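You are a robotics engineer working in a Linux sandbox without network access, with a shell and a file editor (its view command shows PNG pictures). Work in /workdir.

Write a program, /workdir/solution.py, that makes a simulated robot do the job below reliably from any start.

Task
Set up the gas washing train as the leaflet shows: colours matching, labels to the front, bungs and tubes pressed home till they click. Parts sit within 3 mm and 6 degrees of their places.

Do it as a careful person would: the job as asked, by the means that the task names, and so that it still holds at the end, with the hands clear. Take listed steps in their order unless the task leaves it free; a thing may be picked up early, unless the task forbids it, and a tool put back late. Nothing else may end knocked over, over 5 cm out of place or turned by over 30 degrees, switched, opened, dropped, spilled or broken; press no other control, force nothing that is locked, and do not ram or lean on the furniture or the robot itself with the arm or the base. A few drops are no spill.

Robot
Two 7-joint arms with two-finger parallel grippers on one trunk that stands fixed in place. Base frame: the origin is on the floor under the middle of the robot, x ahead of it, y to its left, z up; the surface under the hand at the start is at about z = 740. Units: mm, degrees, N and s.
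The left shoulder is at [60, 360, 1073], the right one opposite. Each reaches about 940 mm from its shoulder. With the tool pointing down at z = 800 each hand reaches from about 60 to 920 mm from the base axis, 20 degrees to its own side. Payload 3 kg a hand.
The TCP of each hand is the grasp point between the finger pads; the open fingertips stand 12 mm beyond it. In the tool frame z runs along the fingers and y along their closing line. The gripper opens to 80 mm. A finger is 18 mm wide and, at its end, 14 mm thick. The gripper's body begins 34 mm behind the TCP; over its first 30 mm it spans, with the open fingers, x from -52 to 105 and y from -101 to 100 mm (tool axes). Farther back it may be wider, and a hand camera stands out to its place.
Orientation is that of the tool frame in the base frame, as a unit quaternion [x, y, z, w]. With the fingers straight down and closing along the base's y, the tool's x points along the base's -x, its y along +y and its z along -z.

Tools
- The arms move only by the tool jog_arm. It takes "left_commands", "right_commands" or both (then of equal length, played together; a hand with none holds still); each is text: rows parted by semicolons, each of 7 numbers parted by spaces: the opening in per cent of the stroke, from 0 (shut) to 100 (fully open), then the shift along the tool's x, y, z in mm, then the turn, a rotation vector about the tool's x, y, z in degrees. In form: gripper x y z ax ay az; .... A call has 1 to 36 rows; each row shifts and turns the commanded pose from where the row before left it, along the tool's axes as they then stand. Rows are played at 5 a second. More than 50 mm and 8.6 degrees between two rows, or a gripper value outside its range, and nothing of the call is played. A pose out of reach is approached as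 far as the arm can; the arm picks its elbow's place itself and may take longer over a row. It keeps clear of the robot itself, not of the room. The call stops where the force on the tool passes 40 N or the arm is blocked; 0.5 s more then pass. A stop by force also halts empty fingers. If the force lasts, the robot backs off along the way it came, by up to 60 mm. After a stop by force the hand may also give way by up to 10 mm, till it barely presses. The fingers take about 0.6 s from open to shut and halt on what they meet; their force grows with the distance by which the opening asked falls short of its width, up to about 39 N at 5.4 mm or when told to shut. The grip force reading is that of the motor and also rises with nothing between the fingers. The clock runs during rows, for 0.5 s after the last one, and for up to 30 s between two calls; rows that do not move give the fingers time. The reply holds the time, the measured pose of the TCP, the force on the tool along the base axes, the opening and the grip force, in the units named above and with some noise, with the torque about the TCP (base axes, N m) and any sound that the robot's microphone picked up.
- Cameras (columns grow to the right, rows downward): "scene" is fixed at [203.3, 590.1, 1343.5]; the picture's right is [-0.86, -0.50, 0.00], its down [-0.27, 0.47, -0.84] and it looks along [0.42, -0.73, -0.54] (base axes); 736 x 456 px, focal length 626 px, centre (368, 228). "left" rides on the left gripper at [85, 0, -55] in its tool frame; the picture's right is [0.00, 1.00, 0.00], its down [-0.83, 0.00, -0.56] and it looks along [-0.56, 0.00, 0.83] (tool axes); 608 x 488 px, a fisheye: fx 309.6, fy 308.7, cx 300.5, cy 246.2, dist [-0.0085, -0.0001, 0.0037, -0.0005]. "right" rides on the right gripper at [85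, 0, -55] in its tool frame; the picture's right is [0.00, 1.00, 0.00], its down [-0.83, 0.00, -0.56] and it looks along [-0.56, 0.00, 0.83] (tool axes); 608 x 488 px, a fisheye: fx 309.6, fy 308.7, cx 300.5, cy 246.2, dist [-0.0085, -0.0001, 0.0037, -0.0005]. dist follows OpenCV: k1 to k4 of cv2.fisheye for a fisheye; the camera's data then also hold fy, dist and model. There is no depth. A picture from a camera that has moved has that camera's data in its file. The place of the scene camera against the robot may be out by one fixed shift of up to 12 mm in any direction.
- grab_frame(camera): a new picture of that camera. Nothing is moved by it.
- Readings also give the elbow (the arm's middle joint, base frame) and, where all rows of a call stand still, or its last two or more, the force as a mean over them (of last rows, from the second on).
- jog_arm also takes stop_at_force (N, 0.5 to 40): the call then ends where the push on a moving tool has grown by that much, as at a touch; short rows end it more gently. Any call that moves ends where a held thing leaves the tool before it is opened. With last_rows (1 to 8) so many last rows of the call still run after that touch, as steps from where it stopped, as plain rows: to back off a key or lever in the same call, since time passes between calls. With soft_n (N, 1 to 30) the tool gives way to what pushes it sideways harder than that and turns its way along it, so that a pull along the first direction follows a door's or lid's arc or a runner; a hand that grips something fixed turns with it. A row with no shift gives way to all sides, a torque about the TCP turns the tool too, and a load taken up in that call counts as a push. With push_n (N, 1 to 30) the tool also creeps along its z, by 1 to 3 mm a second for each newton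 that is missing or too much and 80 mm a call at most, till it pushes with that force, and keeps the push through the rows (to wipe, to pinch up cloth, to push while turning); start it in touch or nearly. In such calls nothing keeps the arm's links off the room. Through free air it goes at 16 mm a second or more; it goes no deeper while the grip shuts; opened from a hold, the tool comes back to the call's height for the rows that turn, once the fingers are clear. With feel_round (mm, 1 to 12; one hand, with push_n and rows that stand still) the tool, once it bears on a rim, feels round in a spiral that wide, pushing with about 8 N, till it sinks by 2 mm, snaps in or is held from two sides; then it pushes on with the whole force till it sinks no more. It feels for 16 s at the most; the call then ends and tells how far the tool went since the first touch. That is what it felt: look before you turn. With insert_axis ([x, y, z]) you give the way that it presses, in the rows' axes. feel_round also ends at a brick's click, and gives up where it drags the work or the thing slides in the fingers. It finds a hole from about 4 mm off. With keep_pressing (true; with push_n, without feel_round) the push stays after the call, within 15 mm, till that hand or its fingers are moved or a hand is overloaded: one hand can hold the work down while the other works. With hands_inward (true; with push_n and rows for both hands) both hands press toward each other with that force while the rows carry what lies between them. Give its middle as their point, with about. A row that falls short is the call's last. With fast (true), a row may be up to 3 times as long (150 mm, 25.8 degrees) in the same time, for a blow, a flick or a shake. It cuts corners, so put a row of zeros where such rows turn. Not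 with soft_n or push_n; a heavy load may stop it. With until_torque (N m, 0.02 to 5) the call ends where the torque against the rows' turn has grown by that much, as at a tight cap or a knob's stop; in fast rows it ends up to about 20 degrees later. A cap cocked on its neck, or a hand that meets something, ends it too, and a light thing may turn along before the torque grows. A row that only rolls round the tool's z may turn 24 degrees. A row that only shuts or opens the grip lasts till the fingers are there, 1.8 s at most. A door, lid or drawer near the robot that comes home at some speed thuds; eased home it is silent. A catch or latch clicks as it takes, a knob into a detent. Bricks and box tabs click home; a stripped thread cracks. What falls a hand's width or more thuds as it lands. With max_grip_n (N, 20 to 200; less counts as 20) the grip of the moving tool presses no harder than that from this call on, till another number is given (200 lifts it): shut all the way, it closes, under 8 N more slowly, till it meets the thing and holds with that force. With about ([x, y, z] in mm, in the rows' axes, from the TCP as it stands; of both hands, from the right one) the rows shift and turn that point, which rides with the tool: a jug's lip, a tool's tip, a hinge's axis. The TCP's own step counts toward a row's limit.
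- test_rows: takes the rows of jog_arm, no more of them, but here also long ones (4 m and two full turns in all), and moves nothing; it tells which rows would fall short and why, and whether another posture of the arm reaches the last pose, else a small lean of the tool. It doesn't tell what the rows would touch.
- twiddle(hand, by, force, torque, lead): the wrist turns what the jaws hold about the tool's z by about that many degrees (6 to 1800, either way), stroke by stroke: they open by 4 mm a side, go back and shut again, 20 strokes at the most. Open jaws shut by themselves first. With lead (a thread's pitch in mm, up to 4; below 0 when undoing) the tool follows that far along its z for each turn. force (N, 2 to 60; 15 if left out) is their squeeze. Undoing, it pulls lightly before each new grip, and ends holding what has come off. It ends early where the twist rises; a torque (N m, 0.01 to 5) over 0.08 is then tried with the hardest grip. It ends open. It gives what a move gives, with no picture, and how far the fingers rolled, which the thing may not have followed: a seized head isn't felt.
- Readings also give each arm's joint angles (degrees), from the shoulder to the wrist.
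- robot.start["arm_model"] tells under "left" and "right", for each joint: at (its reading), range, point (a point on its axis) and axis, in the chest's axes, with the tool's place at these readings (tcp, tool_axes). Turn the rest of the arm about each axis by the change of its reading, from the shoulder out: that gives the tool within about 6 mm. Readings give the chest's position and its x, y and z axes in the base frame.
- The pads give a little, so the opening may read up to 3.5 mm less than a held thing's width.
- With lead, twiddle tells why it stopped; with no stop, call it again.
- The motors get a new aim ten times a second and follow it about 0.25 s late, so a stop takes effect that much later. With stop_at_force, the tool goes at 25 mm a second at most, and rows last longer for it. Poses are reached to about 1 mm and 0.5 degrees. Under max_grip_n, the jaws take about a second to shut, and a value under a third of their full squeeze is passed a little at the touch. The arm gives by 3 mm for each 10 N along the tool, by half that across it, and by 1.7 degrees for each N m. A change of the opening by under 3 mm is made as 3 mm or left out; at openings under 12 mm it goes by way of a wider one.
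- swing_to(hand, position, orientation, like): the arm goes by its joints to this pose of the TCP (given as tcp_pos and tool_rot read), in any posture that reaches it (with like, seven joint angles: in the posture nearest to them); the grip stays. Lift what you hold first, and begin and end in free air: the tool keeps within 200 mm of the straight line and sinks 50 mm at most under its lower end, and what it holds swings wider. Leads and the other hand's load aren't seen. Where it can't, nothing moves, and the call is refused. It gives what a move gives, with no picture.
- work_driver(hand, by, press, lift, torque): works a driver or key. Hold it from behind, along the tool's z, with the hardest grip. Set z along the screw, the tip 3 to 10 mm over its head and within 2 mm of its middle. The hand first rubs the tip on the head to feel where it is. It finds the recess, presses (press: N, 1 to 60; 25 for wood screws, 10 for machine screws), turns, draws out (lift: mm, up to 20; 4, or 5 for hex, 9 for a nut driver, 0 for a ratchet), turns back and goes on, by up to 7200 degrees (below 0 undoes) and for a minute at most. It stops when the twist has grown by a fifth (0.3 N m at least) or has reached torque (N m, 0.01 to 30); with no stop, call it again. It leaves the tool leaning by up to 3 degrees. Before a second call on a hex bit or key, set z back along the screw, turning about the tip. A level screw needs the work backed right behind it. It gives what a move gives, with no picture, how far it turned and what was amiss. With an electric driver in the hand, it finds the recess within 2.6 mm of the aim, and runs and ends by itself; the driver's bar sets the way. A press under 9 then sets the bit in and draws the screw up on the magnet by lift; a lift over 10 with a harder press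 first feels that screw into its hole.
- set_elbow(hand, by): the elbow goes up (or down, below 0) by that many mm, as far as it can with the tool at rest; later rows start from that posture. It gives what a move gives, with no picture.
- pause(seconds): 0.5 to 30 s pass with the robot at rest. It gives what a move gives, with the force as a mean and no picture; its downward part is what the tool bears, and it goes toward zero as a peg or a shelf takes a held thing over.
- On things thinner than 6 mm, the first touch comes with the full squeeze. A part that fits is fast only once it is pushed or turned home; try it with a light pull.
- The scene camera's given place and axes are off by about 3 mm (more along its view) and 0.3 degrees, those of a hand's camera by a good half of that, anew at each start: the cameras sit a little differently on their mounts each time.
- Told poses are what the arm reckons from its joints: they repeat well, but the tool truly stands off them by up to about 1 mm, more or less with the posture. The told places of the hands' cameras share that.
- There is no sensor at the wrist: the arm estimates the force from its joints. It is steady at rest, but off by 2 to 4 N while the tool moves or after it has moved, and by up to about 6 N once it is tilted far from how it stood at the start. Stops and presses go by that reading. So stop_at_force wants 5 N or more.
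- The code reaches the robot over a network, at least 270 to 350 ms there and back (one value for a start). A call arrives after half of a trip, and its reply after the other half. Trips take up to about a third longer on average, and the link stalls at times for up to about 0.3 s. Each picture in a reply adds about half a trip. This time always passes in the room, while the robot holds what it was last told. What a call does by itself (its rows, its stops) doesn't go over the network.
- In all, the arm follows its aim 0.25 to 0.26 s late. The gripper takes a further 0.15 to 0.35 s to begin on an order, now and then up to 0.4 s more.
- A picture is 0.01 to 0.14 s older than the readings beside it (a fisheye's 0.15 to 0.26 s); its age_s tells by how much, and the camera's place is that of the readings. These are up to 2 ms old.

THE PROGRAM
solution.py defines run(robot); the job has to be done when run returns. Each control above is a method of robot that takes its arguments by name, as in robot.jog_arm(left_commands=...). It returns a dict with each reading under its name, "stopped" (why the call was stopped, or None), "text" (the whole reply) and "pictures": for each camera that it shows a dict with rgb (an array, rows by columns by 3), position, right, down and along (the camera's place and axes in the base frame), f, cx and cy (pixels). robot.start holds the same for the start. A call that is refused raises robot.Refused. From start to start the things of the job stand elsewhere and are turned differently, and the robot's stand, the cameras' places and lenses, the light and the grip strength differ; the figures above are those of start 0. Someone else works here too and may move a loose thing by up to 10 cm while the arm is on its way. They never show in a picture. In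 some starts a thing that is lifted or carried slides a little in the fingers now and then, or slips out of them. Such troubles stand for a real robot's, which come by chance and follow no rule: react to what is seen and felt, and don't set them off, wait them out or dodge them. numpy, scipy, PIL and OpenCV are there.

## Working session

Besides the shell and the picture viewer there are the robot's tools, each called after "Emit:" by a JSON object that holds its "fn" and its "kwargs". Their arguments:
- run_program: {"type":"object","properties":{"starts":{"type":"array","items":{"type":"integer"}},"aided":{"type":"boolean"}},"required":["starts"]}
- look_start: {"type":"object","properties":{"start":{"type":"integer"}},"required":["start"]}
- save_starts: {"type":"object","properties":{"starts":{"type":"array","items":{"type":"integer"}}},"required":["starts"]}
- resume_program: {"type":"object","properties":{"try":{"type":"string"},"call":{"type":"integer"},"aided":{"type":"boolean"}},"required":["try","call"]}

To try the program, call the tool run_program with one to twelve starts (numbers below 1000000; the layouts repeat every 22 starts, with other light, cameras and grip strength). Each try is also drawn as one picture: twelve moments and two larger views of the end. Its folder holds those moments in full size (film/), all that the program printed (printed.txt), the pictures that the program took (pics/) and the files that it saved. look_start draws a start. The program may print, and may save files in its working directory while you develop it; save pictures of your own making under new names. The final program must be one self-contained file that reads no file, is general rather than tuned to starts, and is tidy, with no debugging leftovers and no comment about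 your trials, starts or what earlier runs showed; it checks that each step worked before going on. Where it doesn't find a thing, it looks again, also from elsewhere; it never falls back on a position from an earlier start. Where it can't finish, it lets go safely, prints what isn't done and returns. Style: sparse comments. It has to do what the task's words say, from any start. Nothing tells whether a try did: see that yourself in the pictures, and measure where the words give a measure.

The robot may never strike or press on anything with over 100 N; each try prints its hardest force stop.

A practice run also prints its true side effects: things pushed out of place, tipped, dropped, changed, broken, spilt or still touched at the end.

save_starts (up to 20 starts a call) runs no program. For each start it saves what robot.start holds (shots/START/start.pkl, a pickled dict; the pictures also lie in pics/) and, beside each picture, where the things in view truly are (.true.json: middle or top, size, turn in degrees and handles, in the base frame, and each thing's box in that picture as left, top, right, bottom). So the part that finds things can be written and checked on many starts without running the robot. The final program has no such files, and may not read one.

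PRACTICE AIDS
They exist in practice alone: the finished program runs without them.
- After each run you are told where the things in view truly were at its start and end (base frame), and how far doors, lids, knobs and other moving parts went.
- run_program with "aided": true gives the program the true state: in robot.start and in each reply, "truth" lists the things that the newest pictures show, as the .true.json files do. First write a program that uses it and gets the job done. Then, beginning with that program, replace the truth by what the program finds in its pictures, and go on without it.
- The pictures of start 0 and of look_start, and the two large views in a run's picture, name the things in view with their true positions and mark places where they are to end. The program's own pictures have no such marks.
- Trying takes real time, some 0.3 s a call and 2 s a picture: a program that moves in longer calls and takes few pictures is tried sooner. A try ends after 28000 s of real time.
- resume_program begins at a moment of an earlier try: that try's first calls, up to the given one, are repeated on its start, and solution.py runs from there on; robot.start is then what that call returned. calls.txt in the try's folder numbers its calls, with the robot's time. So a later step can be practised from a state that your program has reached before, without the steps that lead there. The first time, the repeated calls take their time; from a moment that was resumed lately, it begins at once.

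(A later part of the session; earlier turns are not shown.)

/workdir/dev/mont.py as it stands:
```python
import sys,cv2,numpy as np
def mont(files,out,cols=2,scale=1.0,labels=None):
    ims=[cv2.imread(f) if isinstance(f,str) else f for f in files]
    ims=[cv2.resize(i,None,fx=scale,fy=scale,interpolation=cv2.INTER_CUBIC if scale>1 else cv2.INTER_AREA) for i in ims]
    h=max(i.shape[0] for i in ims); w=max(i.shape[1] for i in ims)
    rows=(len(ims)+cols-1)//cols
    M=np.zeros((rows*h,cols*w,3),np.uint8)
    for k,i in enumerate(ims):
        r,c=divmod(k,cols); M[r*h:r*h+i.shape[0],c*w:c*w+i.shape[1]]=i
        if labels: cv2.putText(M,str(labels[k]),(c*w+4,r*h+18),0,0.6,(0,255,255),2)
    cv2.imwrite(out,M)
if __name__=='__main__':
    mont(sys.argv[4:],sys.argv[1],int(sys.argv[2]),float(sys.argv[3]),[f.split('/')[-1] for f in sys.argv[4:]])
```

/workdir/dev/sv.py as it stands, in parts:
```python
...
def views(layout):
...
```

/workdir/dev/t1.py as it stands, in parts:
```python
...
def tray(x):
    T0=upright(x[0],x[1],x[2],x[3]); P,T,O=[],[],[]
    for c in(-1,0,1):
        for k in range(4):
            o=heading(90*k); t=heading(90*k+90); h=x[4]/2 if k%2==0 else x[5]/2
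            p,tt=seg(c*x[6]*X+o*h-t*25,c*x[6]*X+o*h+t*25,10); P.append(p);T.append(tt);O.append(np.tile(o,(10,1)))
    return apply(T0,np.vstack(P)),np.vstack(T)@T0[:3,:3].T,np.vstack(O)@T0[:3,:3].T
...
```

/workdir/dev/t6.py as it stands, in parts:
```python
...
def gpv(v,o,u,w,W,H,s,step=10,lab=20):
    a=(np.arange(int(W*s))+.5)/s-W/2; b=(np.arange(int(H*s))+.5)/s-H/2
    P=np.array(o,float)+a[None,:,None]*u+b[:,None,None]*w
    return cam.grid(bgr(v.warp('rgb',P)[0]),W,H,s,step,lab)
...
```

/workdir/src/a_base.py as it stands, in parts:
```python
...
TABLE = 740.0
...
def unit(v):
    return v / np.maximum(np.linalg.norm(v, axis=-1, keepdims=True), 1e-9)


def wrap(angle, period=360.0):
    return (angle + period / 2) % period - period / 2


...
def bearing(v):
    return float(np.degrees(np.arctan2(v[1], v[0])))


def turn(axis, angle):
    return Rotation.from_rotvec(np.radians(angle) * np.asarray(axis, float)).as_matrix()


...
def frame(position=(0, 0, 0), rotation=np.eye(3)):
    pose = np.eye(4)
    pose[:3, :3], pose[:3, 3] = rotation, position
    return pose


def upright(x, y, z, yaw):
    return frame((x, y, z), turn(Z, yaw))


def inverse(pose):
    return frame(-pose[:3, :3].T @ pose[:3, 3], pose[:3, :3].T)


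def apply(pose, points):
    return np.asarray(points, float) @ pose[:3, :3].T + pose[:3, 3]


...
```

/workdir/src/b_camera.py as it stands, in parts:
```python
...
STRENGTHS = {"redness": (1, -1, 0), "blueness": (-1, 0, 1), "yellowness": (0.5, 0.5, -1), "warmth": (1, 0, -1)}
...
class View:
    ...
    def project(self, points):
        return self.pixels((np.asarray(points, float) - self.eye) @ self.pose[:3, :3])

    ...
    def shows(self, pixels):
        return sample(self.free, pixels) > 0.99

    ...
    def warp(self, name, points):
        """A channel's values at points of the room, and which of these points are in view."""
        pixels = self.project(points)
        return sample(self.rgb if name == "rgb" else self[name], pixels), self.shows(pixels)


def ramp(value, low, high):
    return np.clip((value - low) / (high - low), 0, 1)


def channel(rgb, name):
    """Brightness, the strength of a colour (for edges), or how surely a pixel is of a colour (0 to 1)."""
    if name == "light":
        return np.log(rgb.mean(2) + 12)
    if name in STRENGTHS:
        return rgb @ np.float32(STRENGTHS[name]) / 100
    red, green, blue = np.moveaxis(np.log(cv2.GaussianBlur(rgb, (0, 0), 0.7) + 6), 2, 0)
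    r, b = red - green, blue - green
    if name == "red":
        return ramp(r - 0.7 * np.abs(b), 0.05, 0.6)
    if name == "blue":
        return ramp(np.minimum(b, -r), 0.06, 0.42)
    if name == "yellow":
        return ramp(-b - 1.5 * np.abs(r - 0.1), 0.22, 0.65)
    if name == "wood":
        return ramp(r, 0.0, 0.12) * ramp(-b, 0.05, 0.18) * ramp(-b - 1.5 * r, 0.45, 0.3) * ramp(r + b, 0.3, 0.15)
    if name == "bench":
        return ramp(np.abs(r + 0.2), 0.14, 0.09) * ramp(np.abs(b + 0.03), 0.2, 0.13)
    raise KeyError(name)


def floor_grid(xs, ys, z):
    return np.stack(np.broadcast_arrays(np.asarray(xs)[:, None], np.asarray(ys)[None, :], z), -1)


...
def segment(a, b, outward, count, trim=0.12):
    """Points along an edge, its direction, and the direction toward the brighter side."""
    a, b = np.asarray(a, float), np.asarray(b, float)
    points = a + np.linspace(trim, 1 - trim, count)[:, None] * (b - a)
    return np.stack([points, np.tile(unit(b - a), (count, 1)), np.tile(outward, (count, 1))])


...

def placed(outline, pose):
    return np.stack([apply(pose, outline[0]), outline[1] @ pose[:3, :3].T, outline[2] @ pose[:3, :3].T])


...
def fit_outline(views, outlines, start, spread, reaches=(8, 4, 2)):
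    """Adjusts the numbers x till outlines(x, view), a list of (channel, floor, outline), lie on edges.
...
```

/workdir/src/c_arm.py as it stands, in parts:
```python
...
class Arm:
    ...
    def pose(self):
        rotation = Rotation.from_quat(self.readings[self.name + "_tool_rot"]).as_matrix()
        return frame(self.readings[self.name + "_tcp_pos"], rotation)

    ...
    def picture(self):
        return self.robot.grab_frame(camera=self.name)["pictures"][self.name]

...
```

View /workdir/view/m.png

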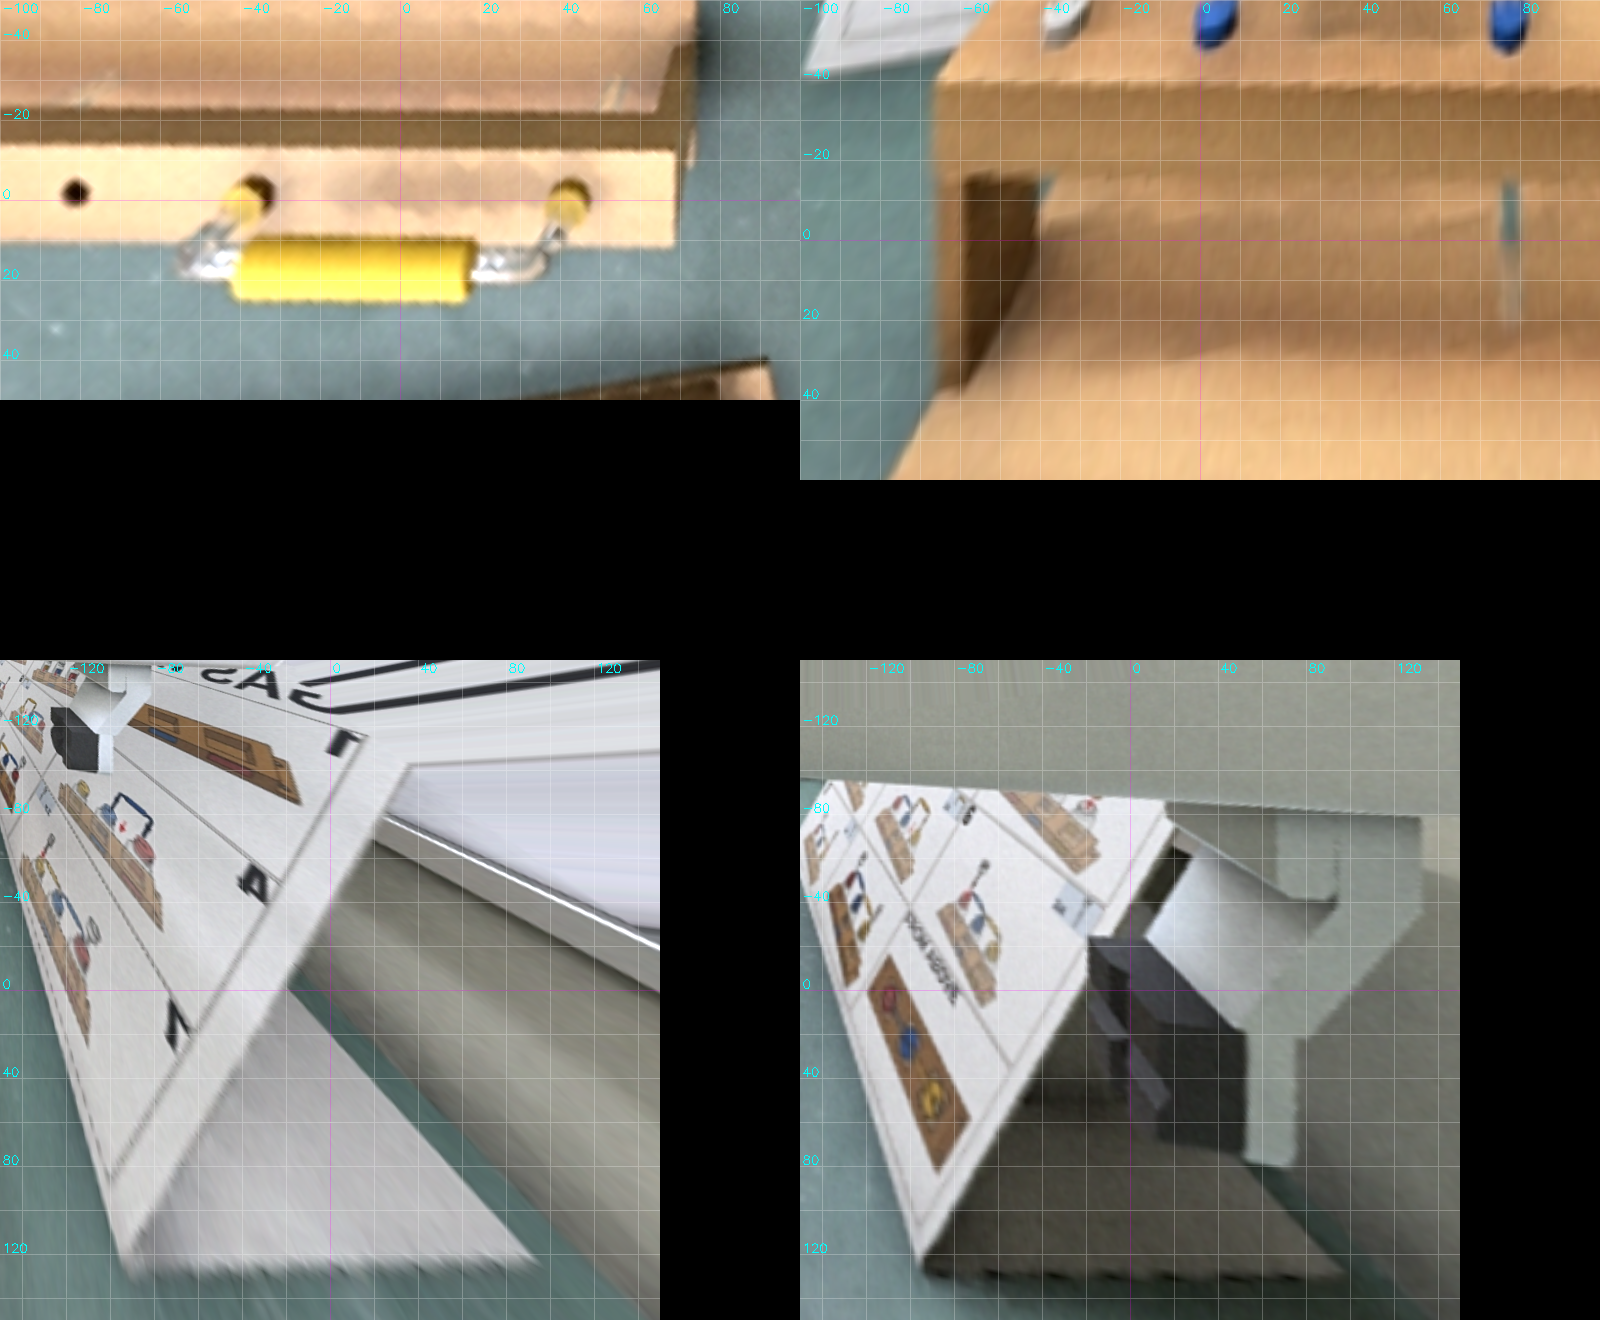

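```bash
cd /workdir
python3 - <<'EOF'
s=open('/workdir/src/b_camera.py').read()
s=s.replace('''def placed(outline, pose):''','''def rod_outline(a, b, radius_a, radius_b, eye, count=6):
    """The silhouette of a round rod as seen from the eye, brighter inside."""
    axis = unit(b - a)
    side = unit(np.cross(axis, eye - a))
    toward = np.cross(side, axis)
    graze = np.arccos(np.clip(radius_a / ((eye - a) @ toward), 0, 0.99))
    lines = [segment(a + radius_a * n, b + radius_b * n, -n, count)
             for n in (np.cos(graze) * toward + k * np.sin(graze) * side for k in (-1, 1))]
    for end, radius, out in ((a, radius_a, -axis), (b, radius_b, axis)):
        sweep = np.linspace(-0.8, 0.8, count)[:, None]
        angle = np.pi - sweep * (np.pi - graze) if (eye - end) @ out > 0 else sweep * graze
        radial = np.cos(angle) * toward + np.sin(angle) * side
        lines.append(np.stack([end + radius * radial, np.cross(axis, radial), -unit(radial + out)]))
    return np.concatenate(lines, 1)


def placed(outline, pose):''')
s=s.replace('''    if name in STRENGTHS:''','''    if name == "dark":
        light = channel(rgb, "light")
        return ramp(cv2.morphologyEx(cv2.GaussianBlur(light, (0, 0), 0.7), cv2.MORPH_BLACKHAT, np.ones((11, 11))), 0.08, 0.45)
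    if name in STRENGTHS:''')
open('/workdir/src/b_camera.py','w').write(s)
EOF
cat > src/d_find.py <<'EOF'


# ---------------------------------------------------------------- finding things

def mosaic(views, name, points):
    """A channel at points of the room, as a mean over the views in which near ones count most."""
    total, weight = 0.0, 0.0
    for view in views:
        value, seen = view.warp(name, points)
        share = seen * (300 / np.maximum(np.linalg.norm(points - view.eye, axis=-1), 200)) ** 3
        total, weight = total + share * value, weight + share
    return (total / (weight + 0.03)).astype(np.float32)


def plate(points, half_x, half_y, corner=0.0):
    """Signed distance in the plane from a rectangle with round corners."""
    q = np.abs(points[..., :2]) - (half_x - corner, half_y - corner)
    return np.linalg.norm(np.maximum(q, 0), axis=-1) + np.minimum(q.max(-1), 0) - corner


def match(image, grid, pattern, size, yaws=(0.0,), count=1, apart=30.0):
    """The best places (score, x, y, yaw) for a pattern, which gives masks of what is on and off it."""
    step = grid[1, 0, 0] - grid[0, 0, 0]
    span = step * np.arange(-int(size / step), int(size / step) + 1)
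    best, best_yaw = np.full(image.shape, -9.0), np.zeros(image.shape)
    for yaw in yaws:
        on, off = pattern(floor_grid(span, span, 0) @ turn(Z, yaw))
        score = cv2.filter2D(image, -1, (on / on.sum() - off / off.sum()).astype(np.float32))
        best_yaw[score > best] = yaw
        best = np.maximum(best, score)
    peaks = []
    for _ in range(count):
        at = np.unravel_index(best.argmax(), best.shape)
        peaks.append((best[at], grid[at][0], grid[at][1], best_yaw[at]))
        best[np.linalg.norm(grid - grid[at], axis=-1) < apart] = -9
    return peaks


def patch(half_x, half_y, corner=0.0, band=10.0):
    def pattern(points):
        distance = plate(points, half_x, half_y, corner)
        return distance < 0, (distance > 1) & (distance < band)
    return pattern


def nearest_views(views, point, count):
    """The views that show a point from nearest."""
    showing = [v for v in views if v.shows(v.project([point]))[0]]
    return sorted(showing, key=lambda v: np.linalg.norm(v.eye - point))[:count]


def fit_level(views, outlines, pose, spread=(10, 10, 5), reaches=(8, 4, 2)):
    """Fits outlines(pose, view) by shifting the pose level and turning it about the vertical."""
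    def moved(x):
        return frame(pose[:3, 3] + (x[0], x[1], 0), turn(Z, x[2]) @ pose[:3, :3])

    x, share = fit_outline(views, lambda x, view: outlines(moved(x), view), np.zeros(3), np.array(spread), reaches)
    return moved(x), share


def rectangle(centre, half_x, half_y, sign, counts):
    corners = np.asarray(centre) + np.array([(1, -1, 0), (1, 1, 0), (-1, 1, 0), (-1, -1, 0)]) * (half_x, half_y, 0)
    return np.concatenate([segment(corners[k], corners[(k + 1) % 4], sign * out, counts[k % 2])
                           for k, out in enumerate((X, Y, -X, -Y))], 1)


def tray_outlines(pose, view):
    pockets = np.concatenate([rectangle((x, 0, 23), 25.75, 25.75, 1, (7, 7)) for x in (-90, 0, 90)], 1)
    return [("light", 0.02, placed(pockets, pose))]


def rack_outlines(pose, view):
    return [("warmth", 0.03, placed(rectangle((0, 0, 86), 168, 12, -1, (4, 30)), pose))]


class Bench:
    """What stands fixed or stays put: tray, rack, leaflet, wall and the other kit."""

    def __init__(self, views):
        grid = floor_grid(np.arange(300, 1130, 3.0), np.arange(-720, 720, 3.0), TABLE)
        covered = 1 - np.max([np.prod(v.warp("bench", grid), 0) for v in views], 0).astype(np.float32)
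        wood = covered * ramp(mosaic(views, "wood", grid), 0.2, 0.6)
        across = np.arange(-130, -50, 1.5)

        def best(image, pattern, size, outlines):
            poses = [upright(x, y, TABLE, yaw) for _, x, y, yaw in match(image, grid, pattern, size, across, 3, 40)]
            fits = [fit_level(nearest_views(views, p[:3, 3], 5), outlines, p) for p in poses]
            return max(fits, key=lambda fit: fit[1])

        def around(pose, half_x, half_y):
            return plate(apply(inverse(pose), grid), half_x, half_y) < 0

        def easel(points):
            on, off = patch(210, 96, band=15)(points)
            return on & (points[..., 1] < -30), off & (points[..., 1] < -30)

        self.tray, tray_share = best(wood, patch(152, 40), 175, tray_outlines)
        self.rack, rack_share = best(wood * ~around(self.tray, 154, 41), patch(170, 30), 190, rack_outlines)
        covered[around(self.tray, 162, 50) | around(self.rack, 180, 40)] = 0
        leaflet_score, x, y, yaw = match(covered, grid, easel, 255, across)[0]
        self.leaflet = upright(x, y, TABLE, yaw)
        self.scores = tray_share, rack_share, leaflet_score
        covered[around(self.leaflet, 222, 108)] = 0
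        strip = np.flatnonzero(covered[(grid[:, 0, 0] > 400) & (grid[:, 0, 0] < 800)].mean(0) < 0.5)
        self.wall = grid[0, strip[0], 1]
        self.grid, self.covered = grid, covered
EOF
cat > dev/t7.py <<'EOF'
import sys,time; sys.path.insert(0,'dev')
from sv import *
for l in range(22):
    vs,T=views(l); t0=time.time()
    b=Bench(vs)
    def err(p,t): return np.r_[p[:2,3]-t['centre'][:2],wrap(bearing(p[:,0])-t['yaw'])].round(1)
    print(l,np.round(b.scores,2),b.tray[:2,3].round(1),round(bearing(b.tray[:,0]),2),'rack',err(b.rack,T['tubing rack']),'leaf',err(b.leaflet,T['leaflet']),'wall',b.wall,round(time.time()-t0,1))
EOF
python3 dev/t7.py
```

```text
0 [0.64 0.41 0.94] [635.2 -40.1] -90.0 rack [-0.4 -2.7  0.1] leaf [ 3.  -1.  -0.5] wall -636.0 4.3
1 [0.72 0.44 0.91] [634.    9.7] -89.96 rack [ 0.4  1.9 -0.2] leaf [ 3.  -1.  -0.5] wall -588.0 3.7
2 [0.79 0.58 0.95] [685.4  60.4] -89.84 rack [  4.9 -30.3  -0.5] leaf [1. 2. 0.] wall -537.0 3.6
3 [0.72 0.42 0.95] [634.8  59.6] -89.75 rack [  1.8 -40.8   0.8] leaf [2. 0. 0.] wall -540.0 4.1
4 [0.75 0.38 0.93] [586.    9.6] -89.98 rack [ 4.9 45.1 -0.1] leaf [ 7. -1.  0.] wall -588.0 3.5
5 [0.88 0.64 0.95] [685.5   9.7] -89.87 rack [  6.4 -24.2   0.4] leaf [ 5.  -1.  -0.5] wall -588.0 4.0
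6 [0.82 0.6  0.9 ] [634.7  59.5] -89.86 rack [-1.  -2.9  0.1] leaf [ 1. -3. -1.] wall -537.0 4.2
7 [0.77 0.63 0.9 ] [585.4  10. ] -89.97 rack [  0.5 -28.2  -0.1] leaf [ 4.  -1.   0.5] wall -591.0 4.3
8 [0.72 0.6  0.85] [585.   10.2] -89.86 rack [-0.1 -1.9 -0.1] leaf [4. 0. 0.] wall -591.0 3.5
9 [0.8  0.67 0.95] [684.7  59.3] -89.93 rack [-0.7 -2.6 -0.6] leaf [ 2.  -2.  -0.5] wall -540.0 4.2
10 [0.9  0.53 0.9 ] [584.7   9.7] -89.88 rack [ -7.4 -48.5   0.6] leaf [ 1.  -1.  -0.5] wall -591.0 3.5
11 [0.77 0.49 0.95] [585.9  10.5] -89.9 rack [ 1.3  2.8 -0. ] leaf [ 4.   0.  -0.5] wall -591.0 4.4
12 [0.88 0.49 0.96] [584.9   9.2] -90.11 rack [ 0.7  1.1 -0.6] leaf [ 2.   0.  -0.5] wall -588.0 3.6
13 [0.78 0.38 0.93] [584.9  59.3] -89.99 rack [ 0.4 -2.1 -0.4] leaf [ 5. -1.  0.] wall -543.0 3.1
14 [0.9  0.51 0.95] [585.4  59.9] -89.8 rack [  0.4 -28.6  -0.3] leaf [ 2.   0.  -0.5] wall -540.0 3.3
15 [0.9  0.61 0.96] [585.1   9.8] -89.69 rack [0.4 1.2 0.1] leaf [4.  2.  0.5] wall -588.0 3.2
16 [0.86 0.62 0.95] [635.2  61. ] -89.89 rack [  0.6 -36.9  -0.4] leaf [2. 1. 0.] wall -540.0 3.3
17 [0.96 0.56 0.95] [635.8  59.5] -89.93 rack [  1.2 -42.6  -0.2] leaf [ 5. -3. -1.] wall -540.0 3.1
18 [0.9  0.55 0.96] [584.6  60.9] -89.9 rack [0.3 5.2 0.2] leaf [2. 1. 0.] wall -537.0 3.7
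19 [0.77 0.67 0.94] [585.2 -40.7] -90.04 rack [ -1.3 -40.5   0.3] leaf [ 3.  -2.  -0.5] wall -639.0 3.4
20 [0.62 0.43 0.95] [634.6  59.9] -89.71 rack [ -0.4 -28.    0.6] leaf [1. 2. 1.] wall -540.0 3.5
21 [0.86 0.64 0.96] [635.1  60. ] -89.84 rack [ 0.8 36.8  0.1] leaf [ 5.   0.  -0.5] wall -543.0 3.6
```

```bash
cd /workdir && python3 - <<'EOF'
s=open('/workdir/src/d_find.py').read()
a=s.index('        def best(image, pattern, size, outlines):'); b=s.index('        def around(')
s=s[:a]+'''        def best(image, pattern, size, outlines):
            score, x, y, yaw = match(image, grid, pattern, size, across)[0]
            pose = upright(x, y, TABLE, yaw)
            return fit_level(nearest_views(views, pose[:3, 3], 5), outlines, pose, (3, 3, 2), (4, 2))[0], score

'''+s[b:]
open('/workdir/src/d_find.py','w').write(s)
EOF
python3 dev/t7.py | cut -c1-100 | awk '{printf "%s\n",$0}' | cut -d'l' -f1
cat > dev/t8.py <<'EOF'
import sys,time; sys.path.insert(0,'dev')
from t6 import *
ims=[]
for l in (0,5,9,16):
    vs,T=views(l)
    for n in ('generator','wash','trap'):
        t=T[n+' bottle']; c=np.array(t['centre'])+42*Z
        for v in nearest_views(vs,c,2):
            ims.append(gpv(v,c,-Y,-X,80,80,3.6,10,20))
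mont(ims,'view/m.png',cols=6)
EOF
python3 dev/t8.py
```

```text
0 [0.97 0.96 0.94] [635.2 -40.1] -90.01 rack [-0.4 -2.6  0.1] 
1 [0.91 0.95 0.91] [634.    9.7] -89.99 rack [ 0.6 -1.8 -0.1] 
2 [0.91 0.91 0.95] [685.4  60.4] -89.84 rack [ 0.5  2.9 -0.5] 
3 [0.97 0.91 0.95] [634.8  59.6] -89.75 rack [-0.6 -2.7  0.9] 
4 [0.94 0.92 0.93] [586.    9.6] -89.99 rack [-0.3 -2.2  0.2] 
5 [0.94 0.94 0.95] [685.5   9.7] -89.87 rack [1.1 1.5 0.4] 
6 [0.96 0.93 0.9 ] [634.7  59.5] -89.86 rack [-1.  -3.   0.1] 
7 [0.95 0.94 0.9 ] [585.4  10. ] -89.97 rack [ 0.5 -2.2 -0.1] 
8 [0.95 0.94 0.85] [585.   10.2] -89.86 rack [-0.1 -1.9 -0.1] 
9 [0.92 0.92 0.95] [684.7  59.3] -89.95 rack [-0.6 -2.6 -0.5] 
10 [0.96 0.98 0.9 ] [584.7   9.7] -89.88 rack [-0.4 -1.1  0.6] 
11 [0.93 0.94 0.95] [585.9  10.5] -89.9 rack [ 1.3 -2.3 -0. ] 
12 [0.96 0.95 0.96] [584.9   9.2] -90.12 rack [ 0.2 -1.6 -0.6] 
13 [0.85 0.91 0.93] [584.9  59.3] -89.99 rack [ 0.4 -2.1 -0.4] 
14 [0.95 0.93 0.95] [585.4  59.9] -89.8 rack [ 0.7 -1.9 -0.3] 
15 [0.93 0.93 0.96] [585.1   9.8] -89.69 rack [ 0.5 -1.8  0.1] 
16 [0.92 0.96 0.95] [635.2  61. ] -89.88 rack [-0.4  2.  -0.4] 
17 [0.97 0.93 0.95] [635.8  59.5] -89.93 rack [ 1.3  1.1 -0.3] 
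18 [0.96 0.94 0.96] [584.6  60.9] -89.89 rack [0.3 5.1 0.2] 
19 [0.93 0.93 0.94] [585.2 -40.7] -90.04 rack [ 0.4 -3.9  0.4] 
20 [0.94 0.94 0.95] [634.6  59.9] -89.72 rack [-0.3  0.8  0.6] 
21 [0.95 0.94 0.96] [635.1  60. ] -89.84 rack [ 0.7  1.3 -0.1] 
```

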